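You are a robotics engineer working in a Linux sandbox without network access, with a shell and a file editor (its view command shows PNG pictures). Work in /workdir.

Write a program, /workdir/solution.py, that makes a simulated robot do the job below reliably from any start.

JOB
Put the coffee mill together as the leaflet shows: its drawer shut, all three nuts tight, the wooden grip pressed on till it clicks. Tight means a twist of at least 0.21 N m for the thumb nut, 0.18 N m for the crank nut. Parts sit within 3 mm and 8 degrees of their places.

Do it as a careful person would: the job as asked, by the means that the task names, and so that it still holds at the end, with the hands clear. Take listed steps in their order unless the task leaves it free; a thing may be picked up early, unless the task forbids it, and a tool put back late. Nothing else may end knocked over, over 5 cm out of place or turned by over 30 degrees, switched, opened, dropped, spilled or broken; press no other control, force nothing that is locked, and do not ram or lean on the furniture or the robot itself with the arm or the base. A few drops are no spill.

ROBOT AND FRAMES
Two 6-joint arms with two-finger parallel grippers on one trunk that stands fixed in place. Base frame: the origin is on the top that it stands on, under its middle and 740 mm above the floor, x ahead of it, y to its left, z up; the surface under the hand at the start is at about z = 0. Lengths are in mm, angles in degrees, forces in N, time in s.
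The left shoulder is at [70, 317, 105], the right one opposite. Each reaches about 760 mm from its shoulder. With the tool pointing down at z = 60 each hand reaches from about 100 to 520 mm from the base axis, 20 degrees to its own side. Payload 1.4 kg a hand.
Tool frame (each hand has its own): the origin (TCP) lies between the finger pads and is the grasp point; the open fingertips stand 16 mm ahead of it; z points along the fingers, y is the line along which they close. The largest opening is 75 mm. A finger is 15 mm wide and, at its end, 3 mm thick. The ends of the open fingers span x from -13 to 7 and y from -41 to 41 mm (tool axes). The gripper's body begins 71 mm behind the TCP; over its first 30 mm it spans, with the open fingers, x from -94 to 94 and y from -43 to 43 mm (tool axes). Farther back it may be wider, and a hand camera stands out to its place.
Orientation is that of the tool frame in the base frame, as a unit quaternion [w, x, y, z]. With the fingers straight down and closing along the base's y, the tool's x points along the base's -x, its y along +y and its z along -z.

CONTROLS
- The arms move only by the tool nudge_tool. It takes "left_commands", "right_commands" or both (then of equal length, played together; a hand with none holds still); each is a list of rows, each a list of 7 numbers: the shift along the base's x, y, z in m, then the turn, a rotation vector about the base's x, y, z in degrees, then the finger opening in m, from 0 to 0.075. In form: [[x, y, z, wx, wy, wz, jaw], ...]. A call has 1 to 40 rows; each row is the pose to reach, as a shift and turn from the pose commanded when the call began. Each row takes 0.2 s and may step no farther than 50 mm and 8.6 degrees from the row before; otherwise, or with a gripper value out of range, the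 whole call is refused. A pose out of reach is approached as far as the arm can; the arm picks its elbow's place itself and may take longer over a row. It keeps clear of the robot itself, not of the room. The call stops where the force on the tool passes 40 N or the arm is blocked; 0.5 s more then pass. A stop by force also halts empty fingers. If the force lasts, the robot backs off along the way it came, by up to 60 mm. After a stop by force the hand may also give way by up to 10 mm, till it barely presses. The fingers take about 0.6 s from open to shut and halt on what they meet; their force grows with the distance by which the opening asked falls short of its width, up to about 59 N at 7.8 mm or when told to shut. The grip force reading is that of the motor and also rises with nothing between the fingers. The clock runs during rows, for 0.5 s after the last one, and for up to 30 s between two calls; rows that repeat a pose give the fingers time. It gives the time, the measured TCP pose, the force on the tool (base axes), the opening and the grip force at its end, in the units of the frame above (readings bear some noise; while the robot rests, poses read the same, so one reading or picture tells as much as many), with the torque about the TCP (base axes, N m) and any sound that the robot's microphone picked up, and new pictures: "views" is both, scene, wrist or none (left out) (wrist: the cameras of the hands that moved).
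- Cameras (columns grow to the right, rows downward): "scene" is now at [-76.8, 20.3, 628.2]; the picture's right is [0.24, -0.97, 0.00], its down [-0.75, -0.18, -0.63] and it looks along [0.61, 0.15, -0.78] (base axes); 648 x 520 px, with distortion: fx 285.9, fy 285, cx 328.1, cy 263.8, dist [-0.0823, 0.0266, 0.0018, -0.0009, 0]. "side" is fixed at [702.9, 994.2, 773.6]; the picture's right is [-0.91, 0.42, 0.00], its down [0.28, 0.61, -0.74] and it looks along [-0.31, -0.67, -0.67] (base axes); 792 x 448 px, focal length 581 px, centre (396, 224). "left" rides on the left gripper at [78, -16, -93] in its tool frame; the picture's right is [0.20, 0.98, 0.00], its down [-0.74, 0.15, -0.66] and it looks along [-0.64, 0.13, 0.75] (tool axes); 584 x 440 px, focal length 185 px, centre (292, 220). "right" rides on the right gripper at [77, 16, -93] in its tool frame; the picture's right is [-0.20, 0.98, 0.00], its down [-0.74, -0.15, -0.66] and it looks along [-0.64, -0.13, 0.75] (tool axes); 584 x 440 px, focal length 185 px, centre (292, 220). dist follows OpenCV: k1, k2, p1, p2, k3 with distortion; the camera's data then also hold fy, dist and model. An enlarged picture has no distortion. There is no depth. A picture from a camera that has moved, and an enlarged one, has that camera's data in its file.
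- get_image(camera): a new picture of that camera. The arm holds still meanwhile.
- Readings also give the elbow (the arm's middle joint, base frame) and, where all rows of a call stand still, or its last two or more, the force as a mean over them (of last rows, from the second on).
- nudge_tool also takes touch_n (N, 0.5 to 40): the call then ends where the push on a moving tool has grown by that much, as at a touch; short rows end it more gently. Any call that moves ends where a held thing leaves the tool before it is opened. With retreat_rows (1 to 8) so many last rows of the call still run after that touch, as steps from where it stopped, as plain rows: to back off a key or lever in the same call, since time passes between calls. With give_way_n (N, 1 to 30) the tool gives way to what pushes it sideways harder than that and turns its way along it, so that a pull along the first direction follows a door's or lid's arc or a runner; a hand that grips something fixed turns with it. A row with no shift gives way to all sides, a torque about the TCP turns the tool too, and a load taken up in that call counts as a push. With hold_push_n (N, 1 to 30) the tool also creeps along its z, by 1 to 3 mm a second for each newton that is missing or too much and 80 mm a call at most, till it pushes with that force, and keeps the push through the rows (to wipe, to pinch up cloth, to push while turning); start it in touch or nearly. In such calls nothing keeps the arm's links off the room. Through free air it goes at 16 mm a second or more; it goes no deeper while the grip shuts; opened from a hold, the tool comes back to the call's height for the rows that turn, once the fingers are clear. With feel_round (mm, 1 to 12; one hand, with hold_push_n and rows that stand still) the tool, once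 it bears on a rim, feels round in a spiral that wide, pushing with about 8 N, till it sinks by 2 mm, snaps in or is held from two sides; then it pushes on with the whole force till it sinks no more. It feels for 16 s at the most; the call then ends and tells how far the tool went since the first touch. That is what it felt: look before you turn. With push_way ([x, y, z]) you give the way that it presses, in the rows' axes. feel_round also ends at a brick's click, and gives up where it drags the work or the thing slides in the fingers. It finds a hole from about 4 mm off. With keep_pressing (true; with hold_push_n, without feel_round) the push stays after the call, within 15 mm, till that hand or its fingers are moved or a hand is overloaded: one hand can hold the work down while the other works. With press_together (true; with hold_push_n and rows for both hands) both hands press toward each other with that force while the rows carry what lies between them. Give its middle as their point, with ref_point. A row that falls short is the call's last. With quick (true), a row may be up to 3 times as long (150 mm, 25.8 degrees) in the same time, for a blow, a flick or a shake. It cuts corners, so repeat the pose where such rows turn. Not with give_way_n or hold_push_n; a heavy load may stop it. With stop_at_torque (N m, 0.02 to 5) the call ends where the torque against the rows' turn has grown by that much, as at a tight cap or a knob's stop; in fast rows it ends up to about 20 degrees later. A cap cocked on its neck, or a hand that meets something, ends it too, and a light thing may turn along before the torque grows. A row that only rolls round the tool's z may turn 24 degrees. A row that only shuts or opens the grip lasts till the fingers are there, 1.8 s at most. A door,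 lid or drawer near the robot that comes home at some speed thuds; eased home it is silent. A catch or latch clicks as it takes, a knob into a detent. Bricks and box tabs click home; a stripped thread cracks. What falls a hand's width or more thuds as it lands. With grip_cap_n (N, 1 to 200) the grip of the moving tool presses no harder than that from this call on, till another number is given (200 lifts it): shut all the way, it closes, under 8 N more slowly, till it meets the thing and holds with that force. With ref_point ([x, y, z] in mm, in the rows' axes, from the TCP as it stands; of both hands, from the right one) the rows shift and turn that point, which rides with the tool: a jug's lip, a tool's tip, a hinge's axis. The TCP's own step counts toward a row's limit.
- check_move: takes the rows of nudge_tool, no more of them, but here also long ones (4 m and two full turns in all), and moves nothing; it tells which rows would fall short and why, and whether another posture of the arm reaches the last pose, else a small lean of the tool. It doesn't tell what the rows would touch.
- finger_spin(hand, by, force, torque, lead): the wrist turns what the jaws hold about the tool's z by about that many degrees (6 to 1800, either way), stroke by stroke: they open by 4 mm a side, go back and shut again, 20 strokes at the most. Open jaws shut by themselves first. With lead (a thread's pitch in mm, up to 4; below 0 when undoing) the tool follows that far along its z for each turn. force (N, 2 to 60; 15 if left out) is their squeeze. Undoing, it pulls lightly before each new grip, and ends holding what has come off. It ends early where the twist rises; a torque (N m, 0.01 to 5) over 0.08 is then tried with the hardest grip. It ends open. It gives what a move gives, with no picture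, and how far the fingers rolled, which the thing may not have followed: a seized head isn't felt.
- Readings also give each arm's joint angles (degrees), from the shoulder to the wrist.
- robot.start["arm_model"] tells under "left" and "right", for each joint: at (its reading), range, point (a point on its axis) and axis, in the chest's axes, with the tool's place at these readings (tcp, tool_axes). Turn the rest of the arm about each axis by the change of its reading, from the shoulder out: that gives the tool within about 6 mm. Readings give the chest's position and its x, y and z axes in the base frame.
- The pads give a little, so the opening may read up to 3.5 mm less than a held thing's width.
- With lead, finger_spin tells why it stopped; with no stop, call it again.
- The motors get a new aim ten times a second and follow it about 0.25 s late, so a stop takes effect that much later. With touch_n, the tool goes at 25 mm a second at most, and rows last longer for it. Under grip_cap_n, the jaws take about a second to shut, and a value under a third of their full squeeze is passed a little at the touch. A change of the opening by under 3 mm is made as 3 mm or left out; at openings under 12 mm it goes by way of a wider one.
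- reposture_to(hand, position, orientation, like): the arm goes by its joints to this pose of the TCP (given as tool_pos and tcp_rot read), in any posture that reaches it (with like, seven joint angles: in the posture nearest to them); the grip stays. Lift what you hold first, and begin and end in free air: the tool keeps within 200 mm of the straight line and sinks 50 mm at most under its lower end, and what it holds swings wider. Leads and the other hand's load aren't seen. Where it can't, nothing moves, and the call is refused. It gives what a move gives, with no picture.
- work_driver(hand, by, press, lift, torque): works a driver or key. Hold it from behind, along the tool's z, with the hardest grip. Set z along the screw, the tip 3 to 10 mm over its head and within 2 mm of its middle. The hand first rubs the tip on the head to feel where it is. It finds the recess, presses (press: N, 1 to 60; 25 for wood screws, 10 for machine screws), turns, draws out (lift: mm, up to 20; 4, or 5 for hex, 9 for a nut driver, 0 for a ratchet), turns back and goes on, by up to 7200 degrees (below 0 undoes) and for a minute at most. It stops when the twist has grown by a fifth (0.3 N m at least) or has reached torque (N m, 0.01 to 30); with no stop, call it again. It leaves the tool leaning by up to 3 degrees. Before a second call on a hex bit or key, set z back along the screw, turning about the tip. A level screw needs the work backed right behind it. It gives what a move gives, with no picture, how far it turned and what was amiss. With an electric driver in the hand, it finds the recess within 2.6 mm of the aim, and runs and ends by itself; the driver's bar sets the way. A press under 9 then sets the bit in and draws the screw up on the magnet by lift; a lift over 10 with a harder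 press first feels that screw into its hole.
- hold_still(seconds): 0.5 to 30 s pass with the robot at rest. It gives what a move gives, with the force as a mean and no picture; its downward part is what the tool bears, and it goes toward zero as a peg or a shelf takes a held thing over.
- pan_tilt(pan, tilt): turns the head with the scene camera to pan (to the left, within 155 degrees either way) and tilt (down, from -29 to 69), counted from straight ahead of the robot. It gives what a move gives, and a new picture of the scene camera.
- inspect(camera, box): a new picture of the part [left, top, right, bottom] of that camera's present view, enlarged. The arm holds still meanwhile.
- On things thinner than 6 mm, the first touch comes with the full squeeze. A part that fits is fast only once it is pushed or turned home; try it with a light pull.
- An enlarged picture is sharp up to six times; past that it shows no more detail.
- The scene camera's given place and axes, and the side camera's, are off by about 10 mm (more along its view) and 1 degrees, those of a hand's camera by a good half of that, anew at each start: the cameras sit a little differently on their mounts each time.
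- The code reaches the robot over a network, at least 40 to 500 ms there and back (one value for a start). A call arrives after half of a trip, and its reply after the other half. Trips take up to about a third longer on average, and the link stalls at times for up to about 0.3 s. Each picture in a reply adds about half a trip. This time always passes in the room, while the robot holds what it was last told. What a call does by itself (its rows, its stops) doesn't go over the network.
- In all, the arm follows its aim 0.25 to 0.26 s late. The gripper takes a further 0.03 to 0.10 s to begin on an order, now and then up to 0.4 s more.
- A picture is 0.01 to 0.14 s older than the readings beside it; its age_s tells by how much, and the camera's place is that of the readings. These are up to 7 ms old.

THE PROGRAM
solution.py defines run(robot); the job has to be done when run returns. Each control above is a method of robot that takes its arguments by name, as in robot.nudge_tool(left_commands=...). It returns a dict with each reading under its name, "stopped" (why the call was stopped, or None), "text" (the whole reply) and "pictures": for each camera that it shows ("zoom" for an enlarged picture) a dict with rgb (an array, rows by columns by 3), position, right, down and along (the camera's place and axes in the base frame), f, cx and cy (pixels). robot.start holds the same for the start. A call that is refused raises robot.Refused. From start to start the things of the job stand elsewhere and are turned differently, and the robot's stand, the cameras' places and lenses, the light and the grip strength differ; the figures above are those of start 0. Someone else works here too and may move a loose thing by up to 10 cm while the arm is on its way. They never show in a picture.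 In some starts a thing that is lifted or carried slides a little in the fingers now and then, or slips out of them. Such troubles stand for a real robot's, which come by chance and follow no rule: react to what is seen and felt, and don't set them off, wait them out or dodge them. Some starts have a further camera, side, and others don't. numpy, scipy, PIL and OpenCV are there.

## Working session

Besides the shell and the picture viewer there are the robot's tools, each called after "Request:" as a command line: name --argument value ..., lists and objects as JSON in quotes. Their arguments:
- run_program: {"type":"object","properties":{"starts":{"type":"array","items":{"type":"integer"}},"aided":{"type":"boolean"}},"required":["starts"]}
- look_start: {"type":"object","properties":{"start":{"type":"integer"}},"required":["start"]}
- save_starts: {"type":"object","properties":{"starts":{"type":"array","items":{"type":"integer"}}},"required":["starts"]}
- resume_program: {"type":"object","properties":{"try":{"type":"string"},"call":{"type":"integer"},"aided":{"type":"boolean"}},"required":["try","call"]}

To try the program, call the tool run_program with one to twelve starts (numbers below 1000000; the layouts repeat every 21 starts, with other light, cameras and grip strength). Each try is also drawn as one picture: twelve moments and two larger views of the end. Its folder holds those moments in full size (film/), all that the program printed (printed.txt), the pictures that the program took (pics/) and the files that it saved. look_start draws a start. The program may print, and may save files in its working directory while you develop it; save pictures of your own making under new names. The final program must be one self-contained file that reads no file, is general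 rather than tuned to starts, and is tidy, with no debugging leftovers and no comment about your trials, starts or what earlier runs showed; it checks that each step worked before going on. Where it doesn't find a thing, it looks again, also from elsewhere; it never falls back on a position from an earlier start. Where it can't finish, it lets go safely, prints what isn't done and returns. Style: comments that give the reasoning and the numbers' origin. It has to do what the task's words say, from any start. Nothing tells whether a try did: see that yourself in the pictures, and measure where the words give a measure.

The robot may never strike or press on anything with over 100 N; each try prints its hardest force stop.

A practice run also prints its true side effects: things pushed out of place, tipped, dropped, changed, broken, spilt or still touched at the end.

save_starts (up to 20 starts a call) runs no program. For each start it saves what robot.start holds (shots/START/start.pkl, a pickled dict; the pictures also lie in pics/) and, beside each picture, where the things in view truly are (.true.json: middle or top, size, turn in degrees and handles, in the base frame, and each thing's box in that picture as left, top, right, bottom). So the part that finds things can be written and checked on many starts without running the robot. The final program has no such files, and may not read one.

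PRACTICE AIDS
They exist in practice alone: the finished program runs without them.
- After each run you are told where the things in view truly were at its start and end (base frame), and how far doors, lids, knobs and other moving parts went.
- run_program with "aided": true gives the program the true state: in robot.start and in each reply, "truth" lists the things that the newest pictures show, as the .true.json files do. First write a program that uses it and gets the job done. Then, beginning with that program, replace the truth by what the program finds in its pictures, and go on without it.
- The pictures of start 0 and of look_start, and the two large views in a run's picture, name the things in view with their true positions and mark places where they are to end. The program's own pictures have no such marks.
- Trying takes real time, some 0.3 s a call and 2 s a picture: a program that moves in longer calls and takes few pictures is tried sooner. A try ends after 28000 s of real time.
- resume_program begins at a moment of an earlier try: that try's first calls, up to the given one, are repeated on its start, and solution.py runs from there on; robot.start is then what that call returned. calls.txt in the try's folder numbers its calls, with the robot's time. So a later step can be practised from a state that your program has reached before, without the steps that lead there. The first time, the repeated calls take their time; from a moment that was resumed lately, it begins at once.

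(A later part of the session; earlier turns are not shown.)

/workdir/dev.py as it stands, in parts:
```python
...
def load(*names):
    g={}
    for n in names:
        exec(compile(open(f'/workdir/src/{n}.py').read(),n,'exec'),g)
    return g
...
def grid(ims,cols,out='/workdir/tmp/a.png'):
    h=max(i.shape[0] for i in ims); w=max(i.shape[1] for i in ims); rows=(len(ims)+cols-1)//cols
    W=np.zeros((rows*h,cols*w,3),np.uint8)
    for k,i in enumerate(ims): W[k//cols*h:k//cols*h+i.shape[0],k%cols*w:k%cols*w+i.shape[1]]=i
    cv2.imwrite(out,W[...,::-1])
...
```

Request:
run_program --starts '[32,35,36,40,42,45]' --aided true

```text
start 32: the program ran to its end; ended at 90 s after 59 calls; force stops 0; side effects: none; picture: runs/030_start32/film.png
truly, at the start (base frame, mm): mill case middle [457.0, 186.0, 55.0], turned -133.0 degrees; grounds drawer middle [521.0, 329.0, 22.0], turned -143.0 degrees; outer burr middle [394.0, 384.0, 11.0], turned -122.0 degrees; steel spindle middle [495.0, 42.0, 81.0], turned -139.0 degrees; thrust washer middle [210.0, 245.0, 4.0], turned -125.0 degrees; cone burr middle [307.0, -2.0, 11.0], turned 173.0 degrees; spindle sleeve middle [477.0, -92.0, 14.0], turned 155.0 degrees; red hopper middle [658.0, 269.0, 29.0], turned -136.0 degrees; hopper cover middle [567.0, 428.0, 8.0], turned 98.0 degrees; notched grind ring middle [240.0, -82.0, 6.0], turned -40.0 degrees; lock ring middle [240.0, 79.0, 4.0], turned 143.0 degrees; crank arm middle [291.0, 154.0, 14.0], turned 113.0 degrees; thumb nut middle [306.0, -190.0, 8.0], turned 70.0 degrees; thumb nut middle [603.0, 141.0, 8.0], turned 142.0 degrees; crank nut middle [357.0, 66.0, 10.0], turned -162.0 degrees; wooden crank grip middle [136.0, 8.0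, 13.0], turned -175.0 degrees
truly, at the end (base frame, mm): mill case middle [457.0, 186.0, 55.0], turned -133.0 degrees; grounds drawer middle [521.0, 329.0, 22.0], turned -143.0 degrees; outer burr middle [394.0, 384.0, 11.0], turned -122.0 degrees; steel spindle middle [495.0, 42.0, 81.0], turned -139.0 degrees; thrust washer middle [210.0, 245.0, 4.0], turned -125.0 degrees; cone burr middle [307.0, -2.0, 11.0], turned 173.0 degrees; spindle sleeve middle [477.0, -92.0, 14.0], turned 155.0 degrees; red hopper middle [658.0, 269.0, 29.0], turned -136.0 degrees; hopper cover middle [567.0, 428.0, 8.0], turned 98.0 degrees; notched grind ring middle [240.0, -82.0, 6.0], turned -40.0 degrees; lock ring middle [240.0, 79.0, 4.0], turned 143.0 degrees; crank arm middle [291.0, 154.0, 14.0], turned 113.0 degrees; thumb nut middle [306.0, -190.0, 8.0], turned 70.0 degrees; thumb nut middle [603.0, 141.0, 8.0], turned 142.0 degrees; crank nut middle [357.0, 66.0, 10.0], turned -162.0 degrees; wooden crank grip middle [136.0, 8.0, 13.0], turned -175.0 degrees

start 35: the program ran to its end; ended at 103 s after 64 calls; force stops 0; side effects: none; picture: runs/030_start35/film.png
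truly, at the start (base frame, mm): mill case middle [461.0, -56.0, 55.0], turned -174.0 degrees; grounds drawer middle [610.0, -14.0, 22.0], turned 175.0 degrees; outer burr middle [400.0, 90.0, 11.0], turned -110.0 degrees; steel spindle middle [320.0, -128.0, 81.0], turned -173.0 degrees; thrust washer middle [215.0, -124.0, 4.0], turned -105.0 degrees; cone burr middle [169.0, 64.0, 11.0], turned 147.0 degrees; spindle sleeve middle [78.0, -30.0, 14.0], turned 52.0 degrees; red hopper middle [785.0, 76.0, 29.0], turned 79.0 degrees; hopper cover middle [722.0, -80.0, 8.0], turned -78.0 degrees; notched grind ring middle [237.0, -306.0, 6.0], turned -37.0 degrees; lock ring middle [249.0, -62.0, 4.0], turned 6.0 degrees; crank arm middle [571.0, 165.0, 14.0], turned 100.0 degrees; thumb nut middle [272.0, -9.0, 8.0], turned 127.0 degrees; thumb nut middle [191.0, -18.0, 8.0], turned -125.0 degrees; crank nut middle [405.0, 204.0, 10.0], turned -145.0 degrees; wooden crank grip middle [518.0, 69.0, 13.0], turned -124.0 degrees
truly, at the end (base frame, mm): mill case middle [461.0, -56.0, 55.0], turned -174.0 degrees; grounds drawer middle [610.0, -14.0, 22.0], turned 175.0 degrees; outer burr middle [400.0, 90.0, 11.0], turned -110.0 degrees; steel spindle middle [320.0, -128.0, 81.0], turned -173.0 degrees; thrust washer middle [215.0, -124.0, 4.0], turned -105.0 degrees; cone burr middle [169.0, 64.0, 11.0], turned 147.0 degrees; spindle sleeve middle [78.0, -30.0, 14.0], turned 52.0 degrees; red hopper middle [785.0, 76.0, 29.0], turned 79.0 degrees; hopper cover middle [722.0, -80.0, 8.0], turned -78.0 degrees; notched grind ring middle [237.0, -306.0, 6.0], turned -37.0 degrees; lock ring middle [249.0, -62.0, 4.0], turned 6.0 degrees; crank arm middle [571.0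, 165.0, 14.0], turned 100.0 degrees; thumb nut middle [272.0, -9.0, 8.0], turned 127.0 degrees; thumb nut middle [191.0, -18.0, 8.0], turned -125.0 degrees; crank nut middle [405.0, 204.0, 10.0], turned -145.0 degrees; wooden crank grip middle [518.0, 69.0, 13.0], turned -124.0 degrees

start 36: the program ran to its end; ended at 82 s after 57 calls; force stops 0; side effects: none; picture: runs/030_start36/film.png
truly, at the start (base frame, mm): mill case middle [375.0, -270.0, 55.0], turned 50.0 degrees; grounds drawer middle [521.0, -329.0, 22.0], turned 146.0 degrees; outer burr middle [737.0, -454.0, 11.0], turned -69.0 degrees; steel spindle middle [205.0, -142.0, 81.0], turned 124.0 degrees; thrust washer middle [151.0, -195.0, 4.0], turned 105.0 degrees; cone burr middle [75.0, -164.0, 11.0], turned -3.0 degrees; spindle sleeve middle [17.0, -140.0, 14.0], turned 143.0 degrees; red hopper middle [476.0, -463.0, 29.0], turned 138.0 degrees; hopper cover middle [638.0, -252.0, 8.0], turned 49.0 degrees; notched grind ring middle [431.0, -133.0, 6.0], turned -109.0 degrees; lock ring middle [371.0, -109.0, 4.0], turned -135.0 degrees; crank arm middle [580.0, -101.0, 14.0], turned -31.0 degrees; thumb nut middle [267.0, 15.0, 8.0], turned -103.0 degrees; thumb nut middle [137.0, -268.0, 8.0], turned 39.0 degrees; crank nut middle [489.0, -46.0, 10.0], turned -143.0 degrees; wooden crank grip middle [128.0, -36.0, 13.0], turned -152.0 degrees
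truly, at the end (base frame, mm): mill case middle [375.0, -270.0, 55.0], turned 50.0 degrees; grounds drawer middle [521.0, -329.0, 22.0], turned 146.0 degrees; outer burr middle [737.0, -454.0, 11.0], turned -69.0 degrees; steel spindle middle [205.0, -142.0, 81.0], turned 124.0 degrees; thrust washer middle [151.0, -195.0, 4.0], turned 105.0 degrees; cone burr middle [75.0, -164.0, 11.0], turned -3.0 degrees; spindle sleeve middle [17.0, -140.0, 14.0], turned 143.0 degrees; red hopper middle [476.0, -463.0, 29.0], turned 138.0 degrees; hopper cover middle [638.0, -252.0, 8.0], turned 49.0 degrees; notched grind ring middle [431.0, -133.0, 6.0], turned -109.0 degrees; lock ring middle [371.0, -109.0, 4.0], turned -135.0 degrees; crank arm middle [580.0, -101.0, 14.0], turned -31.0 degrees; thumb nut middle [267.0, 15.0, 8.0], turned -103.0 degrees; thumb nut middle [137.0, -268.0, 8.0], turned 39.0 degrees; crank nut middle [489.0, -46.0, 10.0], turned -143.0 degrees; wooden crank grip middle [128.0, -36.0, 13.0], turned -152.0 degrees

start 40: the program ran to its end; ended at 164 s after 110 calls; force stops 0; side effects: none; picture: runs/030_start40/film.png
truly, at the start (base frame, mm): mill case middle [457.0, -55.0, 55.0], turned -178.0 degrees; grounds drawer middle [594.0, -28.0, 22.0], turned -180.0 degrees; outer burr middle [469.0, -193.0, 11.0], turned 167.0 degrees; steel spindle middle [260.0, -118.0, 81.0], turned 154.0 degrees; thrust washer middle [389.0, 221.0, 4.0], turned 38.0 degrees; cone burr middle [380.0, 54.0, 11.0], turned 111.0 degrees; spindle sleeve middle [79.0, -18.0, 14.0], turned 17.0 degrees; red hopper middle [730.0, -160.0, 29.0], turned -35.0 degrees; hopper cover middle [720.0, 15.0, 8.0], turned -161.0 degrees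; notched grind ring middle [285.0, 123.0, 6.0], turned -30.0 degrees; lock ring middle [232.0, -206.0, 4.0], turned -180.0 degrees; crank arm middle [564.0, 113.0, 14.0], turned -160.0 degrees; thumb nut middle [139.0, -172.0, 8.0], turned -159.0 degrees; thumb nut middle [563.0, -182.0, 8.0], turned 44.0 degrees; crank nut middle [306.0, 63.0, 10.0], turned -155.0 degrees; wooden crank grip middle [449.0, 53.0, 13.0], turned 178.0 degrees
truly, at the end (base frame, mm): mill case middle [457.0, -55.0, 55.0], turned -178.0 degrees; grounds drawer middle [594.0, -28.0, 22.0], turned -180.0 degrees; outer burr middle [469.0, -193.0, 11.0], turned 167.0 degrees; steel spindle middle [260.0, -118.0, 81.0], turned 154.0 degrees; thrust washer middle [389.0, 221.0, 4.0], turned 38.0 degrees; cone burr middle [380.0, 54.0, 11.0], turned 111.0 degrees; spindle sleeve middle [79.0, -18.0, 14.0], turned 17.0 degrees; red hopper middle [730.0, -160.0, 29.0], turned -35.0 degrees; hopper cover middle [720.0, 15.0, 8.0], turned -161.0 degrees; notched grind ring middle [285.0, 123.0, 6.0], turned -30.0 degrees; lock ring middle [232.0, -206.0, 4.0], turned -180.0 degrees; crank arm middle [564.0, 113.0, 14.0], turned -160.0 degrees; thumb nut middle [139.0, -172.0, 8.0], turned -159.0 degrees; thumb nut middle [563.0, -182.0, 8.0], turned 44.0 degrees; crank nut middle [306.0, 63.0, 10.0], turned -155.0 degrees; wooden crank grip middle [449.0, 53.0, 13.0], turned 178.0 degrees

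start 42: the program ran to its end; ended at 73 s after 59 calls; force stops 0; side effects: none; picture: runs/030_start42/film.png
truly, at the start (base frame, mm): mill case middle [239.0, 362.0, 55.0], turned 117.0 degrees; grounds drawer middle [466.0, 395.0, 22.0], turned 44.0 degrees; outer burr middle [359.0, 520.0, 11.0], turned 119.0 degrees; steel spindle middle [468.0, 95.0, 81.0], turned -155.0 degrees; thrust washer middle [386.0, -47.0, 4.0], turned -94.0 degrees; cone burr middle [302.0, 76.0, 11.0], turned -43.0 degrees; spindle sleeve middle [301.0, 9.0, 14.0], turned 38.0 degrees; red hopper middle [612.0, 335.0, 29.0], turned -125.0 degrees; hopper cover middle [421.0, 269.0, 8.0], turned 24.0 degrees; notched grind ring middle [402.0, 165.0, 6.0], turned -106.0 degrees; lock ring middle [242.0, -20.0, 4.0], turned 123.0 degrees; crank arm middle [426.0, 609.0, 14.0], turned 11.0 degrees; thumb nut middle [286.0, 165.0, 8.0], turned 51.0 degrees; thumb nut middle [365.0, -146.0, 8.0], turned -68.0 degrees; crank nut middle [131.0, 175.0, 10.0], turned -128.0 degrees; wooden crank grip middle [168.0, 77.0, 13.0], turned 32.0 degrees
truly, at the end (base frame, mm): mill case middle [239.0, 362.0, 55.0], turned 117.0 degrees; grounds drawer middle [466.0, 395.0, 22.0], turned 44.0 degrees; outer burr middle [359.0, 520.0, 11.0], turned 119.0 degrees; steel spindle middle [468.0, 95.0, 81.0], turned -155.0 degrees; thrust washer middle [386.0, -47.0, 4.0], turned -94.0 degrees; cone burr middle [302.0, 76.0, 11.0], turned -43.0 degrees; spindle sleeve middle [301.0, 9.0, 14.0], turned 38.0 degrees; red hopper middle [612.0, 335.0, 29.0], turned -125.0 degrees; hopper cover middle [421.0, 269.0, 8.0], turned 24.0 degrees; notched grind ring middle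 [402.0, 165.0, 6.0], turned -106.0 degrees; lock ring middle [242.0, -20.0, 4.0], turned 123.0 degrees; crank arm middle [426.0, 609.0, 14.0], turned 11.0 degrees; thumb nut middle [286.0, 165.0, 8.0], turned 51.0 degrees; thumb nut middle [365.0, -146.0, 8.0], turned -68.0 degrees; crank nut middle [131.0, 175.0, 10.0], turned -128.0 degrees; wooden crank grip middle [168.0, 77.0, 13.0], turned 32.0 degrees

start 45: the program ran to its end; ended at 80 s after 70 calls; force stops 0; side effects: none; picture: runs/030_start45/film.png
truly, at the start (base frame, mm): mill case middle [332.0, 210.0, 55.0], turned -91.0 degrees; grounds drawer middle [231.0, 570.0, 22.0], turned 83.0 degrees; outer burr middle [235.0, 450.0, 11.0], turned -56.0 degrees; steel spindle middle [309.0, 71.0, 81.0], turned -96.0 degrees; thrust washer middle [96.0, 166.0, 4.0], turned 98.0 degrees; cone burr middle [264.0, -6.0, 11.0], turned 172.0 degrees; spindle sleeve middle [217.0, 190.0, 14.0], turned 50.0 degrees; red hopper middle [405.0, 519.0, 29.0], turned -110.0 degrees; hopper cover middle [272.0, 364.0, 8.0], turned 111.0 degrees; notched grind ring middle [608.0, -3.0, 6.0], turned 22.0 degrees; lock ring middle [489.0, 229.0, 4.0], turned 2.0 degrees; crank arm middle [168.0, 246.0, 14.0], turned -84.0 degrees; thumb nut middle [172.0, -71.0, 8.0], turned 6.0 degrees; thumb nut middle [462.0, 355.0, 8.0], turned -34.0 degrees; crank nut middle [191.0, 63.0, 10.0], turned 98.0 degrees; wooden crank grip middle [293.0, -89.0, 13.0], turned 66.0 degrees
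truly, at the end (base frame, mm): mill case middle [332.0, 210.0, 55.0], turned -91.0 degrees; grounds drawer middle [231.0, 570.0, 22.0], turned 83.0 degrees; outer burr middle [235.0, 450.0, 11.0], turned -56.0 degrees; steel spindle middle [309.0, 71.0, 81.0], turned -96.0 degrees; thrust washer middle [96.0, 166.0, 4.0], turned 98.0 degrees; cone burr middle [264.0, -6.0, 11.0], turned 172.0 degrees; spindle sleeve middle [217.0, 190.0, 14.0], turned 50.0 degrees; red hopper middle [405.0, 519.0, 29.0], turned -110.0 degrees; hopper cover middle [272.0, 364.0, 8.0], turned 111.0 degrees; notched grind ring middle [608.0, -3.0, 6.0], turned 22.0 degrees; lock ring middle [489.0, 229.0, 4.0], turned 2.0 degrees; crank arm middle [168.0, 246.0, 14.0], turned -84.0 degrees; thumb nut middle [172.0, -71.0, 8.0], turned 6.0 degrees; thumb nut middle [462.0, 355.0, 8.0], turned -34.0 degrees; crank nut middle [191.0, 63.0, 10.0], turned 98.0 degrees; wooden crank grip middle [293.0, -89.0, 13.0], turned 66.0 degrees
```

```bash
cd /workdir; for d in runs/030_*; do echo == $d; grep -c . $d/log.txt; grep RES $d/log.txt | sed 's/RES //' | tr '\n' ';' | sed 's/  */ /g'; echo; grep "sight_case" $d/log.txt | awk '{print $4,$5,$6,$7}' | tr '\n' ';'; echo; done
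```

```text
== runs/030_start32
93
mill case [ 3.8 -4.81] -1 ;grounds drawer [ 4.17 -6.4 ] -1 ;outer burr [ 4.93 -4.2 ] 0 ;red hopper [ 4.85 -7.13] -0 ;thumb nut2 [ 3.82 -6.05] 0 ;steel spindle [ 2.43 -5.43] -1 ;spindle sleeve [ 0.57 -6.15] 0 ;notched grind ring [ 0.4 -2.99] 0 ;thumb nut [-0.19 -4.34] 0 ;cone burr [ 2.04 -3.16] 0 ;wooden crank grip [ 1.91 -1.77] 0 ;crank arm [ 3.46 -2.43] -0 ;lock ring [ 2.46 -2.8 ] 0 ;crank nut [ 3.08 -3.94] 0 ;thrust washer [ 4.59 -1.99] 0 ;hopper cover [ 3.69 -8.89] 0 ;missing [] clock 87.5 cpu 13.563564385 pics 33;
['scene'] 0.76 n462 s0.7;['left'] 0.81 n391 s0.1;['left'] 0.76 n123 s3.0;['left'] 0.80 n318 s3.0;['left'] 0.76 n183 s2.3;['left'] 0.82 n212 s1.5;['right'] 0.88 n274 s0.2;['right'] 0.69 n258 s3.8;['right'] 0.79 n138 s2.3;['right'] 0.79 n350 s3.2;['right'] 0.87 n245 s2.4;['scene'] 0.75 n463 s0.2;
== runs/030_start35
116
mill case [10.25 -6.09] -179 ;red hopper [ 4.1 18.31] 2 ;steel spindle [10.13 5.68] 1 ;thumb nut [6.68 4.85] 0 ;lock ring [8.33 5.07] 0 ;thrust washer [9.78 3.74] 0 ;hopper cover [ 7.18 16.64] 0 ;wooden crank grip [ 4.91 11.18] 0 ;notched grind ring [14.47 3.98] 0 ;outer burr [3.84 8.32] 4 ;crank arm [ 2.67 12.58] 1 ;crank nut [2.24 9.41] 0 ;thumb nut2 [6.87 3.34] 0 ;cone burr [4.71 2.77] 0 ;spindle sleeve [6.82 0.31] 0 ;grounds drawer [ 1.93 14.16] 1 ;missing [] clock 100.3 cpu 17.994458572 pics 38;
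['scene'] 0.65 n410 s0.3;['right'] 0.76 n212 s0.5;['right'] 0.63 n242 s1.9;['right'] 0.77 n197 s2.0;['right'] 0.68 n215 s3.2;['right'] 0.64 n178 s1.5;['left'] 0.62 n399 s0.1;['left'] 0.84 n82 s3.0;['left'] 0.77 n290 s2.0;['left'] 0.64 n290 s2.8;['left'] 0.70 n337 s4.7;['scene'] 0.61 n411 s0.3;
== runs/030_start36
91
mill case [-11.55 8.36] -180 ;grounds drawer [-0.66 -0.52] -0 ;steel spindle [ 1.03 -1.12] -0 ;thrust washer [ 0.64 -1.3 ] 0 ;red hopper [ 0.82 -1.97] -0 ;hopper cover [-0.67 -1.62] 0 ;notched grind ring [ 1.06 -1.46] 0 ;lock ring [ 0.8 -1.69] 0 ;crank nut [ 1.94 -1.1 ] 0 ;wooden crank grip [ 0.51 -1.25] 0 ;crank arm [ 0.27 -1.17] -0 ;thumb nut [ 1.83 -0.81] 0 ;thumb nut2 [ 1.27 -1.34] 0 ;outer burr [-1.47 -0.73] 15 ;spindle sleeve [ 0.69 -0.96] 0 ;cone burr [ 0.46 -1.5 ] 0 ;missing [] clock 66.2 cpu 14.412839238 pics 34;
['scene'] 0.62 n444 s0.8;['right'] 0.59 n397 s0.0;['right'] 0.60 n409 s2.1;['right'] 0.66 n194 s2.4;['right'] 0.72 n173 s1.6;['right'] 0.68 n214 s0.7;['left'] 0.67 n397 s0.2;['left'] 0.85 n93 s1.9;['left'] 0.56 n444 s2.7;['left'] 0.67 n355 s2.1;['left'] 0.72 n344 s3.6;['scene'] 0.64 n426 s0.7;
== runs/030_start40
110
mill case [-9.1 -7.49] -1 ;red hopper [-11.23 -12.21] -1 ;thumb nut2 [-11.27 -9.56] 0 ;steel spindle [-9.72 -4.81] -1 ;lock ring [-11.28 -4.4 ] 0 ;hopper cover [ -9.99 -12.05] 0 ;crank arm [-7.37 -9.46] -0 ;wooden crank grip [-7.73 -7.18] 0 ;crank nut [-6.9 -4.93] 0 ;thrust washer [-5.8 -7.13] 0 ;cone burr [-7.44 -5.88] 0 ;outer burr [-11.46 -8.38] 0 ;thumb nut [-10.99 -2.46] 0 ;spindle sleeve [-9.27 -1.26] 0 ;grounds drawer [-11.46 -9.63] 0 ;notched grind ring [-7.8 0.32] 0 ;missing [] clock 162.5 cpu 20.896899412 pics 64;
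['scene'] 0.75 n410 s0.9;['right'] 0.70 n465 s0.2;['right'] 0.84 n172 s1.2;['right'] 0.74 n221 s4.9;['right'] 0.81 n167 s4.2;['right'] 0.80 n150 s4.1;['left'] 0.77 n424 s0.1;['left'] 0.82 n279 s0.7;['left'] 0.78 n382 s1.5;['left'] 0.77 n334 s3.1;['left'] 0.70 n242 s4.1;['scene'] 0.73 n236 s0.3;
== runs/030_start42
94
mill case [ 4.77 -2.18] -1 ;red hopper [ 3.77 -5.85] -0 ;steel spindle [ 1.43 -4.65] -0 ;notched grind ring [ 1.57 -3.75] 0 ;hopper cover [ 2.42 -4.31] 0 ;wooden crank grip [ 0.83 -1.3 ] 0 ;crank arm [ 6.69 -3.9 ] -1 ;lock ring [ 0.17 -1.98] 0 ;spindle sleeve [ 0.61 -2.41] 0 ;thumb nut2 [-1.94 -3.48] 0 ;thrust washer [-0.54 -3.04] 0 ;crank nut [ 2.66 -0.85] 0 ;thumb nut [ 2.28 -3.14] 0 ;cone burr [ 1.21 -2.86] 0 ;grounds drawer [ -2.64 -21.55] 1 BAD;outer burr [ 3.65 -30.15] -3 BAD;missing [] clock 70.1 cpu 13.619724145 pics 35;
['scene'] 0.71 n437 s0.1;['left'] 0.80 n313 s0.1;['left'] 0.80 n173 s1.1;['left'] 0.74 n129 s2.2;['left'] 0.77 n196 s1.4;['left'] 0.81 n165 s1.2;['right'] 0.64 n470 s0.6;['right'] 0.63 n272 s2.8;['right'] 0.60 n239 s4.3;['right'] 0.63 n271 s2.2;['right'] 0.58 n252 s3.0;['scene'] 0.67 n430 s0.4;
== runs/030_start45
93
mill case [-3.8 -2.04] -0 ;grounds drawer [-4.36 -3.23] -0 ;outer burr [-4.54 -1.61] 1 ;steel spindle [-3.92 -1.63] 0 ;cone burr [-3.82 -1.85] 0 ;hopper cover [-4.6 -1.21] 0 ;wooden crank grip [-4.07 -1.99] 0 ;notched grind ring [-4.22 -1.21] 0 ;crank arm [-4.35 -1.39] -0 ;spindle sleeve [-4.09 -1.31] 0 ;crank nut [-2.95 -2.03] 0 ;thumb nut [-3.8 -1.77] 0 ;thrust washer [-3.69 -2.01] 0 ;thumb nut2 [-4.17 -2.54] 0 ;lock ring [-3.77 -2.64] 0 ;red hopper [-6.35 -2.37] 0 ;missing [] clock 77.8 cpu 16.287862997 pics 43;
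['scene'] 0.77 n428 s0.1;['left'] 0.80 n389 s0.1;['left'] 0.74 n423 s0.7;['left'] 0.83 n112 s4.5;['left'] 0.80 n219 s1.1;['left'] 0.73 n249 s3.3;['right'] None  ;['right'] 0.74 n208 s0.1;['right'] 0.68 n283 s3.0;['right'] 0.76 n144 s2.4;['right'] 0.68 n231 s5.5;['right'] 0.72 n182 s2.9;['scene'] 0.78 n418 s0.5;
```

```bash
cd /workdir; grep -n "mill case\|sight_case" runs/030_start35/log.txt | head -8;  grep -n "mill case\|sight_case" runs/030_start36/log.txt | head -8; grep -n -B3 "FOUND drawer\|FOUND outer" runs/030_start42/log.txt; cat sv.py
```

```text
10:      try v5 mill case [468.01 -55.67   2.3 ] cover 0.21 n464 col 0.75 shown 1.00
11:      try v5 mill case [472.06 -56.52  -2.47] cover 0.62 n409 col 0.73 shown 1.00
12:      try v5 mill case [475.01 -57.06  -5.44] cover 0.27 n407 col 0.66 shown 1.00
13:   FOUND mill case [470.27 -64.46  54.5 ] 6
16:    sight_case v8 #19 ['scene'] 0.65 n410 s0.3 [ 2.42 -0.2  -2.51  0.11 -0.13 -0.06]
17:    sight_case v9 #21 ['right'] 0.76 n212 s0.5 [ 0.15  0.11 -0.07 -0.19  0.22  0.1 ]
18:    sight_case v10 #23 ['right'] 0.63 n242 s1.9 [-0.34  1.47  1.87  0.29 -0.38  0.31]
19:    sight_case v11 #25 ['right'] 0.77 n197 s2.0 [-0.17  1.34 -0.28 -0.08 -0.14  0.1 ]
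10:      try v5 mill case [ 369.03 -265.76   10.61] cover 0.64 n446 col 0.65 shown 1.00
11:      try v5 mill case [ 375.85 -269.78    2.97] cover 0.23 n428 col 0.60 shown 1.00
12:      try v5 mill case [ 382.12 -233.49   -1.62] cover 0.14 n451 col 0.52 shown 1.00
13:   FOUND mill case [ 371.36 -265.35   54.5 ] -129
16:    sight_case v8 #19 ['scene'] 0.62 n444 s0.8 [-8.59  4.6  10.55 -0.01 -0.1  -0.02]
17:    sight_case v9 #21 ['right'] 0.59 n397 s0.0 [-0.1  -0.03 -0.14  0.02  0.01 -0.  ]
18:    sight_case v10 #23 ['right'] 0.60 n409 s2.1 [-0.87  2.76 -1.29  0.6  -0.02 -0.06]
19:    sight_case v11 #25 ['right'] 0.66 n194 s2.4 [-0.46 -1.94 -1.59 -0.37 -0.18 -0.  ]
70-      try v33 drawer [486.63 349.31   0.33] cover 0.55 n455 col 0.75 shown 1.00
71-      try v33 drawer [427.95 407.87   0.61] cover 0.43 n487 col 0.68 shown 1.00
72-      try v33 drawer [422.55 413.74   0.43] cover 0.47 n482 col 0.59 shown 1.00
73:   FOUND drawer [463.36 373.45  22.  ] 45
74-      try v34 outer burr [362.85 494.58  -2.36] cover 0.49 n304 col 0.84 shown 1.00
75-      try v34 outer burr [360.16 495.42  -2.18] cover 0.44 n303 col 0.80 shown 1.00
76:   FOUND outer burr [362.65 489.85  10.5 ] -4
# sv.py run cols scale gain n n n : montage of saved views
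from dev import *
run=glob.glob(f'runs/{sys.argv[1]}*')[0]; ims=[]
for k in sys.argv[5:]:
    im=cv2.imdecode(pickle.load(open(f'{run}/v{int(k):03d}.pkl','rb'))['png'],1)[...,::-1]; s=float(sys.argv[3])
    im=cv2.resize(np.clip(im*float(sys.argv[4]),0,255).astype(np.uint8),None,fx=s,fy=s,interpolation=cv2.INTER_AREA); cv2.putText(im,k,(4,16),0,0.6,(255,0,255),2); ims.append(im)
grid(ims,int(sys.argv[2]))
```

```bash
cd /workdir; cat > tmp/mv.py <<'E'
from dev import *
# mv.py cols scale gain run:n ...
ims=[]
for a in sys.argv[4:]:
    r,ns=a.split(':'); run=glob.glob(f'runs/{r}')[0]
    for k in ns.split(','):
        im=cv2.imdecode(pickle.load(open(f'{run}/v{int(k):03d}.pkl','rb'))['png'],1)[...,::-1]; s=float(sys.argv[2])
        im=cv2.resize(np.clip(im*float(sys.argv[3]),0,255).astype(np.uint8),None,fx=s,fy=s,interpolation=cv2.INTER_AREA); cv2.putText(im,r[-2:]+':'+k,(4,16),0,0.6,(255,0,255),2); ims.append(im)
grid(ims,int(sys.argv[1]))
E
./py tmp/mv.py 4 0.55 1.4 030_start35:8,9,10,12 030_start36:8,9,10,11 030_start42:32,33,34,8
```

```text
(no output)
```

View /workdir/tmp/a.png

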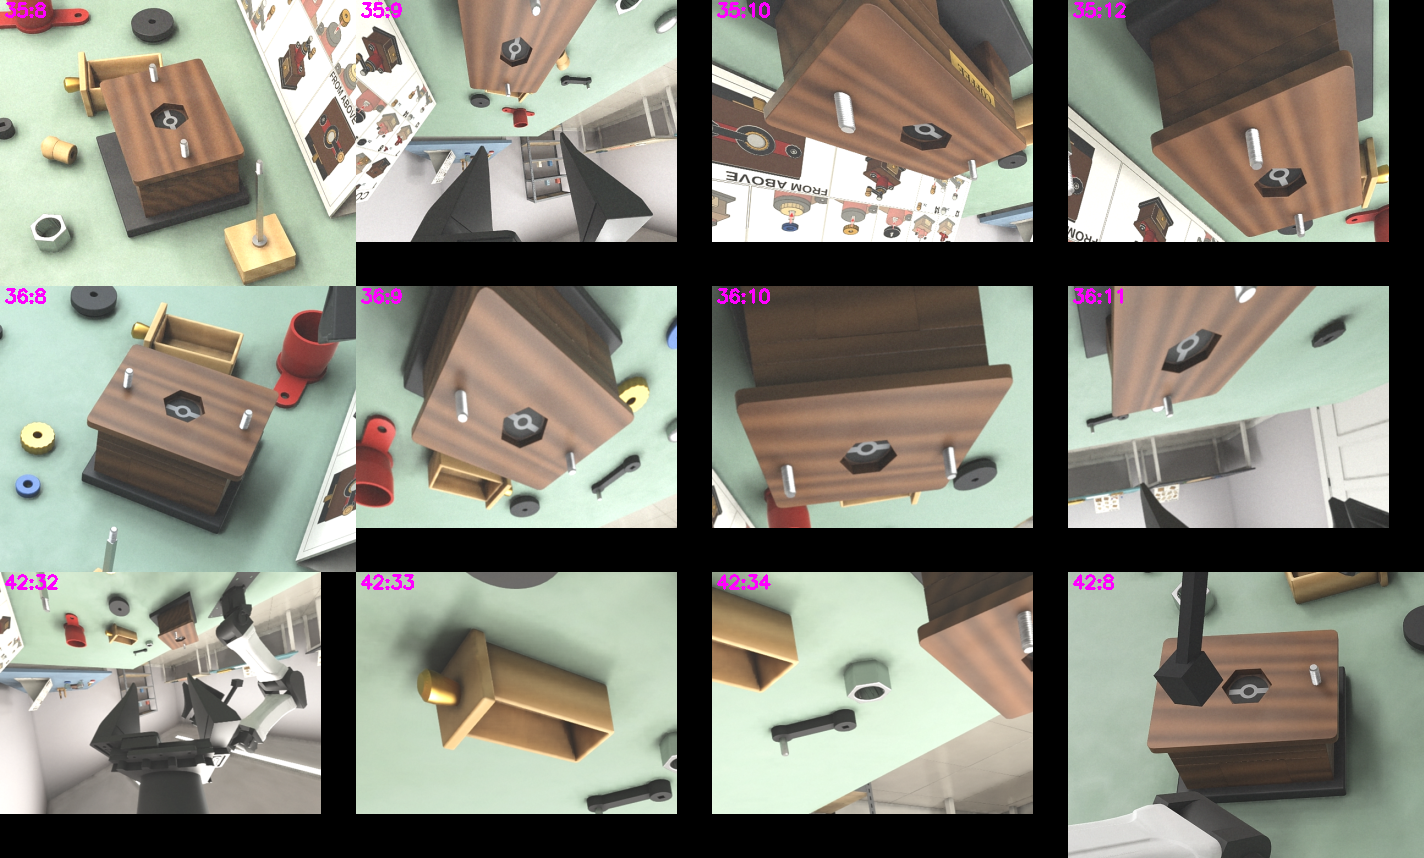

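```bash
cd /workdir; cat src/b_mesh.py | sed -n 1,94p | grep -A9 "^def loft\|^def prism\|^def cuboid"; for f in e4 e8 e10 e11 e12; do echo "#### $f"; cat tmp/$f.py; done
```

```text
def loft(loops, paint, hollow=False):
    """Skin over anticlockwise loops of equally many points, from the bottom up. A hollow body's
    loops go up outside and down inside; any other gets a cap at each end."""
    loops = np.asarray(loops, float)
    count, n = loops.shape[:2]
    paints = [paint] * (count + 1) if isinstance(paint, str) else list(paint)
    i, j = np.arange(n), (np.arange(n) + 1) % n
    points, faces, colours = list(loops.reshape(-1, 3)), [], []
    for k in range(count if hollow else count - 1):
        low, high = k * n, (k + 1) % count * n
--
def prism(outline, low, high, paint):
    return loft([level(outline, low), level(outline, high)], paint)


def cuboid(x0, x1, y0, y1, z0, z1, paint):
    return prism(np.array([(x0, y0), (x1, y0), (x1, y1), (x0, y1)], float), z0, z1, paint)
#### e4
def run(robot):
    b=B(robot); th=things(robot.start); t=th['mill case']; side='left'
    def case():
        t=things({'truth':b.pic('scene')['truth']})['mill case']; print('   case',t['centre'],t['yaw'],t['tilt']); return flat(*t['centre'][:2],t['yaw'])@pose((0,8,0))
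    Tc=flat(*t['centre'][:2],t['yaw'])@pose((0,8,0))
    # hook: shut fingers in the hex recess
    G=pose(apply(Tc,(0,0,99))+vec(-3,0,0),tool_rot(0,0))
    b.joint(side,shifted(b.cmd[side],15*Z)); b.joint(side,shifted(G,45*Z),jaw=0)
    r=b.line(side,shifted(G,-6*Z),step=5,touch_n=8); print('down',b.T[side][:3,3],r['left_force'])
    G=shifted(b.T[side],1.0*Z); b.line(side,G)
    for k in range(1,4):
        r=b.line(side,shifted(G,vec(-25*k,0,0)),step=6); print(k,b.T[side][:3,3]-G[:3,3],r['left_force'],r['left_torque'],rotvec(b.T[side]@inv(G))); Tc=case()
    b.line(side,shifted(b.T[side],vec(5,0,0))); b.line(side,shifted(b.cmd[side],45*Z))
    # hex-to-edge pinch, turning
    face=wrap(yaw_of(Tc),180)
    G=pose(apply(Tc,(0,-37,98)),tool_rot(face,0)); print(slack(side,G),face)
    b.joint(side,shifted(G,40*Z),jaw=62); b.line(side,G,step=8); b.grip(side,0); r=b.grip(side,0); print(r['left_finger_gap'],r['left_force'])
    for k in range(1,5):
        H=turned(G,-np.sign(face)*12*k*Z,Tc[:3,3]); P=[between(b.cmd[side],H,(i+1)/5) for i in range(5)]
        r=b.rows(side,P); print(k,b.T[side][:3,3]-H[:3,3],r['left_force'],r['left_torque'],rotvec(b.T[side]@inv(H)),r['left_finger_gap']); case()
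    b.grip(side,60); b.line(side,shifted(b.cmd[side],45*Z))
#### e8
def run(robot):
    r0=robot; robot=Spy(robot); b=Hands(robot); rng=np.random.default_rng(int(abs(robot.start['head pan, tilt'][0])*10)); out=[]
    for side in SIDES: b.travel(b.arms[side],shifted(b.arms[side].T,10*Z)); b.travel(b.arms[side],park(side))
    for side in SIDES:
        a=b.arms[side]; room=b.room(a); q0=solve_arm(side,a.aim); n=0
        while n<130:
            q=rng.uniform(JOINT_LOW,JOINT_HIGH)
            if room.at_joints(q,75)<5 or not room.free_run(q0,q,75,None,3): continue
            Q=[q0+(q-q0)*s for s in np.linspace(0,1,21)[1:]]; P=[forward(side,x) for x in Q]
            if apart(P[-1],a.aim)[1]>170: continue
            rows=[[float(v) for v in (*(A[:3,3]-a.aim[:3,3])/1000,*rotvec(A@inv(a.aim)),0.075)] for A in P]
            try: r=r0.check_move(**{side+'_commands':rows})
            except robot.Refused as e: continue
            out.append((side,np.array(Q),r['text'])); n+=1
    pickle.dump(out,open('probe.pkl','wb')); print(robot.start['arm_model']['left'] and [j['range'] for j in robot.start['arm_model']['left']['joints']])
#### e10
def run(robot):
    b=restore(robot,'/workdir/runs/025_start13/state_snug.pkl'); a=b.arms['left']; h=b.arms['right']; B=b.bearings
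    t=b.the(CRANK_NUT); cr=b.the(CRANK); P=B.case()@pose((0,0,196))
    T,c,span=b.extra['T'],b.extra['c'],b.extra['span']; w=26.8; z0=208; z=b.extra['z']
    h.trim(); h.line(shifted(h.aimed,1.5*Z)); last=None
    for k,g in enumerate((27,27,27,27)):
        Tk=shifted(T,(z-z0)*Z); A=turned(Tk,-10*Z,c)
        a.grip(w+9); a.line(turned(Tk,-span/2*Z,c),A,speed=200,rest=1); a.grip(w-g); stuck=0
        for s in range(20,101,10):
            a.line(turned(Tk,-s*Z,c),rest=3); lag=rotvec(a.aim@inv(a.read)); M=b.robot.last['left_torque']; nt=nut_truth(b,P)
            log(s,'lag',a.aim[:3,3]-a.read[:3,3],lag,'dq',solve_arm('left',a.aim)-a.q,'F',a.force,'M',M,nt[0][1],nt[0][3],TRUTH['crank arm']['yaw'],'H',h.aim[:3,3]-h.read[:3,3],h.force)
            stuck+=last is not None and abs(wrap(nt[0][1]-last))<3; last=nt[0][1]
            if stuck>=3: break
        if stuck>=3: break
    a.grip(w+12); a.line(shifted(a.aimed,40*Z)); h.grip(36); h.line(shifted(h.aimed,-40*h.T[:3,2]))
    t.seat,t.holder,a.held=pose((0,0,191.6)),None,None; log(nut_truth(b,P),TRUTH['crank arm']); cr.seat=flat(0,0,TRUTH['crank arm']['yaw']-yaw_of(B.case()),178); dump(b,'nutdone')
#### e11
def tile(b,name,box):
    b.box_around=lambda n,p: box
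    v=b.look(name); del b.box_around; return v
def run(robot):
    robot=Spy(robot); b=Hands(robot); B=b.bearings; idx={}
    def mark(tag): idx.setdefault(tag,[]).append(robot.n-1)
    def parkat(side,az): return pose(ARM_FOOT[side]*(1,1,0)+vec(0,0,270)+190*along(az),tool_rot(az,45))
    for side in SIDES:
        a=b.arms[side]; b.travel(a,parkat(side,a.q[0]))
        b.sight_fingers(a); a.grip(45); b.sight_fingers(a); a.grip(75)
    b.look('scene'); mark('first')
    b.travel(b.arms['left'],parkat('left',62))
    b.look('scene'); mark('whole')
    W,H=648,520
    for i in range(2):
        for j in range(2): tile(b,'scene',[i*W*0.45,j*H*0.45,i*W*0.45+W*0.55,j*H*0.45+H*0.55]); mark('tiles')
    B.forget_case(true_pose('mill case'),0.4,0.4); b.things=[Thing(CASE,true_pose('mill case'),b)]
    b.sight_case('scene'); mark('case')
    for n,t in list(TRUTH.items()):
        if n=='mill case': continue
        b.look('scene',vec(*t['centre']),max(t['size'])/2+25); mark(n)
    ceiling=placed_blocks([slab(-2000,2000,-2000,2000,0,155)],np.eye(4)); old=b.room
    lf=TRUTH.get('mill leaflet'); extra=[]
    if lf: extra=[placed_blocks([slab(-lf['size'][0]/2,lf['size'][0]/2,-lf['size'][1]/2,lf['size'][1]/2,0,300)],flat(*lf['centre'][:2],lf['yaw']))]
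    for n,t in TRUTH.items():
        if n in ('steel spindle',): extra.append(placed_blocks([post(30,0,160)],flat(*t['centre'][:2])))
    b.room=lambda arm,skip=(),e=(): old(arm,skip,extra)
    a=b.arms['left']; C=B.case()[:3,3]; hd=heading(C-ARM_FOOT['left'])
    for target,az,el,dist in [(apply(B.case(),(0,0,60)),hd,40,380),(apply(B.case(),(0,0,60)),hd-20,45,320),(vec(230,560,0),55,55,320),(C+150*along(hd+20),hd,50,350),(vec(330,150,0),-25,55,320)]:
        E=eye_pose('left',B,b.room(a),target,az,el,dist)
        if E is None: log('no eye',target); continue
        try: b.travel(a,E)
        except Trouble as e: log(e); continue
        if target[2]>0: b.sight_case('left'); mark('handcase')
        b.look('left'); mark('hand')
        tile(b,'left',[131,0,453,242]); mark('handtile')
    pickle.dump((idx,TRUTH,B.x),open('idx.pkl','wb'))
#### e12
def park(side): return pose(ARM_FOOT[side]*(1,1,0)+vec(0,0,270)+190*along(10),tool_rot(10,45))
def run(robot):
    b=begin(robot); a=b.arms['left']; B=b.bearings; t=b.the(COVER); dump(b,'cal')
    def where(n='hopper cover'):
        b.robot.get_image(camera='scene'); return TRUTH[n]['centre'],TRUTH[n]['yaw'],TRUTH[n]['tilt']
    corners=np.array([(x,y,15.3) for x in(-5.5,5.4) for y in(-2.9,2.9)])
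    for roll,lean,start,press in ((0,46,-12,1.5),(0,46,-16,3),(65,52,7,1.5),(65,55,7,1.0),(90,55,7,1.5)):
        t.lying=true_pose('hopper cover'); c=t.T[:3,3]; h=heading(c-ARM_FOOT['left']); u=along(h)
        R=tool_rot(h,lean)@rz(roll)
        if roll and (R@B.mount('left')[:3,3])[2]<(tool_rot(h,lean)@rz(-roll)@B.mount('left')[:3,3])[2]: R=tool_rot(h,lean)@rz(-roll)
        w=corners@R.T; low=w[w[:,2]<w[:,2].min()+0.3].mean(0)
        T=pose(c+16*Z+start*u-low,R)
        log('try',roll,lean,start,press,'clear',b.room(a,skip=[t]).at(T,0),slack('left',T))
        try: b.travel(a,shifted(T,25*Z),0)
        except Trouble as e: log(e); continue
        f=b.sight_loose(t,'left')
        if f: T=shifted(T,f.p-c)
        a.line(shifted(T,3*Z),speed=40,rest=1); b.settle(a,shifted(T,3*Z),0.6,3)
        for d in (0,1,2,3):
            if d>press: d=press
            a.line(shifted(T,-d*Z),speed=20,rest=1); log('  down',d,a.T[:3,3]-T[:3,3],a.force)
            if d==press: break
        b.look('left',c,45); log('  before',where())
        for s in (6,12,20,30):
            a.line(shifted(T,-press*Z-s*u),speed=30,rest=1); log('  drag',s,(a.T[:3,3]-T[:3,3])@rz(h),a.force,where())
        a.line(shifted(T,25*Z-30*u)); log('  after',where())
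    t.lying=true_pose('hopper cover'); b.travel(a,park('left'),75); dump(b,'raked')
    # slide the case
    case=b.the(CASE); room=b.room(a,skip=[case]); C=B.case(); best=None
    for sy in (-1,1):
        for f in (0,180):
            for lean in (0,10,20,30,45):
                g=Grasp(41.2,82.5,6,lean,f,(0,sy*39.2)); s=b.rate(room,[C@g.tool,shifted(C@g.tool,30*Z)],56)
                if s and (best is None or s>best[0]): best=(s,g,sy,f,lean)
    log(best); g=best[1]; T=C@g.tool
    b.travel(a,shifted(T,35*Z),56); a.line(T,speed=40,rest=1); b.settle(a,T,1,2); a.grip(0); log('gap',a.gap)
    goal=flat(*(C[:2,3]+(20,75)),yaw_of(C)-35); hold=inv(C)@a.T
    for k in range(40):
        now=a.T@inv(hold); now=flat(*now[:2,3],yaw_of(now)); d,ang=apart(now,goal)
        if d<4 and ang<3: break
        want=between(now,goal,min(1,1/max(d/12,ang/5)))@hold
        qa=solve_arm('left',a.aim)+(solve_arm('left',want)-a.true_q)*0.9
        try: r=a.play([between(a.aim,forward('left',qa),s) for s in (0.34,0.67,1)],pressing=True)
        except Trouble as e: log(e); break
        log(k,'d %.0f a %.0f'%(d,ang),'tilt %.1f z %.1f'%(tilt_of(a.T@inv(hold)),(a.T-C@hold)[2,3]),'lag',solve_arm('left',a.aim)-a.q,'F',a.force,a.gap,where('mill case') if k%3==0 else '')
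    a.line(a.T,speed=100,rest=1); a.grip(56); a.line(shifted(a.aimed,40*Z)); log(where('mill case'),goal[:2,3],yaw_of(goal))
```

```bash
cd /workdir; ls -t runs | sed -n 1,60p | awk -F_ '{print $1}' | uniq | head -20 | tr '\n' ' '; for r in 021 023 024 025; do d=$(ls -d runs/${r}_* | head -1); echo "#### $d"; ls $d | grep -v '^v[0-9]' | tr '\n' ' '; done; echo; cat tmp/e9.py; cat tmp/e7.py; grep -n "quick" tmp/*.py | cut -c1-400
```

```text
030 029 028 027 026 025 024 023 022 021 020 019 018 017 016 015 014 013 012 011 #### runs/021_start13
calls.txt film film.png log.txt pics printed.txt replies.txt solution.py state_crank.pkl state_crankhover.pkl state_grind.pkl state_hopper.pkl state_lock.pkl stiff.txt #### runs/023_start13
calls.txt film film.png log.txt pics printed.txt replies.txt solution.py state_crank.pkl stiff.txt #### runs/024_start13
calls.txt film film.png log.txt pics printed.txt replies.txt solution.py state_nuthover.pkl state_on.pkl state_tight.pkl stiff.txt #### runs/025_start13
calls.txt film film.png log.txt pics printed.txt replies.txt solution.py state_held.pkl state_nutdone.pkl state_snug.pkl stiff.txt 
def run(robot):
    b=restore(robot,'/workdir/runs/024_start13/state_tight.pkl'); a=b.arms['left']; h=b.arms['right']; B=b.bearings
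    sp=b.the(SPINDLE); t=b.the(CRANK_NUT); cr=b.the(CRANK); P=B.case()@pose((0,0,196))
    T,c,span=b.extra['T'],b.extra['c'],b.extra['span']; w=26.8; z0=208; z=208
    def stroke(k,span,z,n=10,grip=3):
        Tk=shifted(T,(z-z0)*Z); arc=[a.command_for(turned(Tk,-s*Z,c)) for s in span*(0.5-0.5*np.cos(np.linspace(0,np.pi,n+1)))]
        back=[between(a.aim,arc[-1],1)]*2
        a.play(back+arc[-2::-1]+[arc[0]]*3+arc[1:],[w+9]*(n+3)+[w-grip]*(n+2),quick=True)
        lag=rotvec(a.aim@inv(a.read)); nt=nut_truth(b,P)
        log(k,'#%d'%b.robot.calls,'t %.0f'%b.robot.clock,'lag',a.aim[:3,3]-a.read[:3,3],lag,'M',b.robot.last['left_torque'],'gap',a.gap,b.robot.last['left_grasp_force'],nt,[(TRUTH[x]['yaw'],TRUTH[x]['tilt']) for x in ('crank arm','steel spindle')],'H',h.aim[:3,3]-h.read[:3,3],h.force)
        return lag,nt[0][0][2]
    for k in range(4):
        stroke(k,span,z)
        if -110<wrap(TRUTH['crank arm']['yaw'])<0: break
    cr.seat=flat(0,0,TRUTH['crank arm']['yaw']-yaw_of(B.case()),178)
    # calibrate helper on the case + hopper
    mesh=CASE.mesh+HOPPER.mesh.at(b.the(HOPPER).seat)+COVER.mesh.at(b.the(COVER).seat)
    target=apply(B.case(),(0,0,100)); hd=heading(target-ARM_FOOT['right'])
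    for az,el,dist in [(hd,35,400),(hd+20,30,360),(hd-25,35,380),(hd,45,330)]:
        E=eye_pose('right',B,b.room(h),target,az,el,dist)
        if E is None: log('no eye'); continue
        b.travel(h,E); v=b.look('right',apply(B.case(),mesh.points),b.spare('right',b.the(CASE)))
        f=B.learn(v,mesh,B.case,least=0.3); log('learn',f and (f.cover,f.count,f.strain,f.step))
    pin=cr.T@pose((70,0,0)); best=None; room=b.room(h,skip=[cr])
    for lean in (50,60,70,80,90):
        g=Grasp(8,13,10,lean)
        for f in range(0,360,10):
            G=pin@pose(R=rz(f))@g.tool; s=b.rate(room,[G,shifted(G,-30*G[:3,2])],30)
            if s is not None and (best is None or s>best[0]): best=(s,lean,f,G)
    log(best[:3]); G=best[3]
    b.travel(h,shifted(G,-35*G[:3,2]),36)
    v=b.look('right',apply(cr.T,CRANK.mesh.points),20)
    prior=B.doubt(v,cr.placed,cr.middle)+spread(1.5,(2,2,5))
    f=locate(v,CRANK.mesh,cr.T,prior,cr.middle,b.others_than(cr,near=cr.middle),tries=4,restarts=6); log('crank',f.cover,f.count,f.step)
    if f.cover>0.35: G=shifted(G,apply(f.T,(70,0,18))-apply(cr.T,(70,0,18)))
    h.line(G,speed=40,rest=1); b.settle(h,G,1,2); b.look('right',apply(pin,(0,0,18)),40); h.grip(0); log('helper gap',h.gap,h.aim[:3,3]-h.read[:3,3],h.force); b.look('right',apply(pin,(0,0,18)),40)
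    dump(b,'held')
    for k in range(30):
        lag,z=stroke(k,span,z,8)
        if lag[2]<-0.8 and z<203: break
    b.look('left',apply(P,(0,0,5)),30); b.extra['z']=z; dump(b,'snug')
    for k,g in enumerate((5,27)):
        Tk=shifted(T,(z-z0)*Z); A=turned(Tk,-10*Z,c)
        a.grip(w+9); a.line(turned(Tk,-span/2*Z,c),A,speed=200,rest=1); a.grip(w-g)
        for s in range(20,80,6):
            a.line(turned(Tk,-s*Z,c),rest=1); lag=rotvec(a.aim@inv(a.read))
            log(s,'lag',a.aim[:3,3]-a.read[:3,3],lag,'M',b.robot.last['left_torque'],a.gap,nut_truth(b,P),TRUTH['crank arm']['yaw'],TRUTH['mill case']['yaw'],'H',h.aim[:3,3]-h.read[:3,3],h.force)
            if lag[2]<-1.7: break
    a.grip(w+12); a.line(shifted(a.aimed,40*Z)); h.grip(36); h.line(shifted(h.aimed,-40*h.T[:3,2]))
    t.seat,t.holder,a.held=pose((0,0,191.6)),None,None; log(nut_truth(b,P),TRUTH['crank arm']); cr.seat=flat(0,0,TRUTH['crank arm']['yaw']-yaw_of(B.case()),178); dump(b,'nutdone')
def run(robot):
    b=restore(robot,'/workdir/runs/023_start13/state_crank.pkl'); a=b.arms['left']; B=b.bearings
    sp=b.the(SPINDLE); t=b.the(CRANK_NUT)
    b.robot.get_image(camera='scene')
    old=b.sight_loose
    def sl(thing,name):
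        f=old(thing,name)
        return f if f else Fit(shifted(true_pose('crank nut'),vec(0,0,0)))
    b.sight_loose=sl
    g=Grasp(27.4,4,10,40); P=B.case()@pose((0,0,196)); sp.kind=Kind('x',SPINDLE.mesh,[post(3,0,125)]); th,span=arc_of(b,a,t,g,P,35); log(th,span)
    g,turn,seat=plan(b,a,t,[g],[flat(0,0,th-span/2,196)],[(0,0,0),(0,0,22)]); sp.kind=SPINDLE
    b.take_thing(a,t,g,turn); log(inv(g.tool)[:3,3],a.hold[:3,3],rotvec(a.hold@g.tool),a.gap)
    b.travel(a,B.case()@seat@pose((0,0,22))@inv(a.hold)); b.sight_held(a); b.look('left',apply(P,(0,0,10)),30); dump(b,'nuthover')
    T=B.case()@seat@inv(a.hold); A=b.feel_in(a,shifted(T,10*Z),1.5); log(nut_truth(b,P))
    for h in (5,7,9,11,13,15):
        ok=b.sink(a,shifted(A,-h*Z)); log(nut_truth(b,P))
        if not ok: break
    b.look('left',apply(P,(0,0,5)),30); dump(b,'on'); c=apply(a.T@a.hold,(0,0,0)); w=a.gap
    T=turned(shifted(a.T,-0.7*Z),span/2*Z,c); z0=nut_truth(b,P)[0][0][2]; z=z0; b.extra=dict(T=T,c=c,span=span)
    for k in range(26):
        n=10 if k<4 else 7
        Tk=shifted(T,(z-z0)*Z); arc=[a.command_for(turned(Tk,-s*Z,c)) for s in span*(0.5-0.5*np.cos(np.linspace(0,np.pi,n+1)))]
        if k==0: a.play(arc[6:],w-3,quick=True)
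        else: a.play([arc[-1]]*2+arc[-2::-1]+[arc[0]]*3+arc[1:],[w+9]*(n+3)+[w-3]*(n+2),quick=True)
        lag=rotvec(a.aim@inv(a.read)); nt=nut_truth(b,P)
        log(k,'#%d'%b.robot.calls,'t %.0f'%b.robot.clock,'lag',a.aim[:3,3]-a.read[:3,3],lag,'M',b.robot.last['left_torque'],'gap',a.gap,b.robot.last['left_grasp_force'],nt,[(TRUTH[x]['yaw'],TRUTH[x]['tilt']) for x in ('crank arm','steel spindle')]); z=nt[0][0][2]
        if abs(wrap(TRUTH['crank arm']['yaw']-yaw_of(b.the(CRANK).T)))>50 or lag[2]<-0.8 and k>3: break
    b.look('left',apply(P,(0,0,5)),30); dump(b,'tight')
tmp/e7.py:23:        if k==0: a.play(arc[6:],w-3,quick=True)
tmp/e7.py:24:        else: a.play([arc[-1]]*2+arc[-2::-1]+[arc[0]]*3+arc[1:],[w+9]*(n+3)+[w-3]*(n+2),quick=True)
tmp/e9.py:8:        a.play(back+arc[-2::-1]+[arc[0]]*3+arc[1:],[w+9]*(n+3)+[w-grip]*(n+2),quick=True)
```

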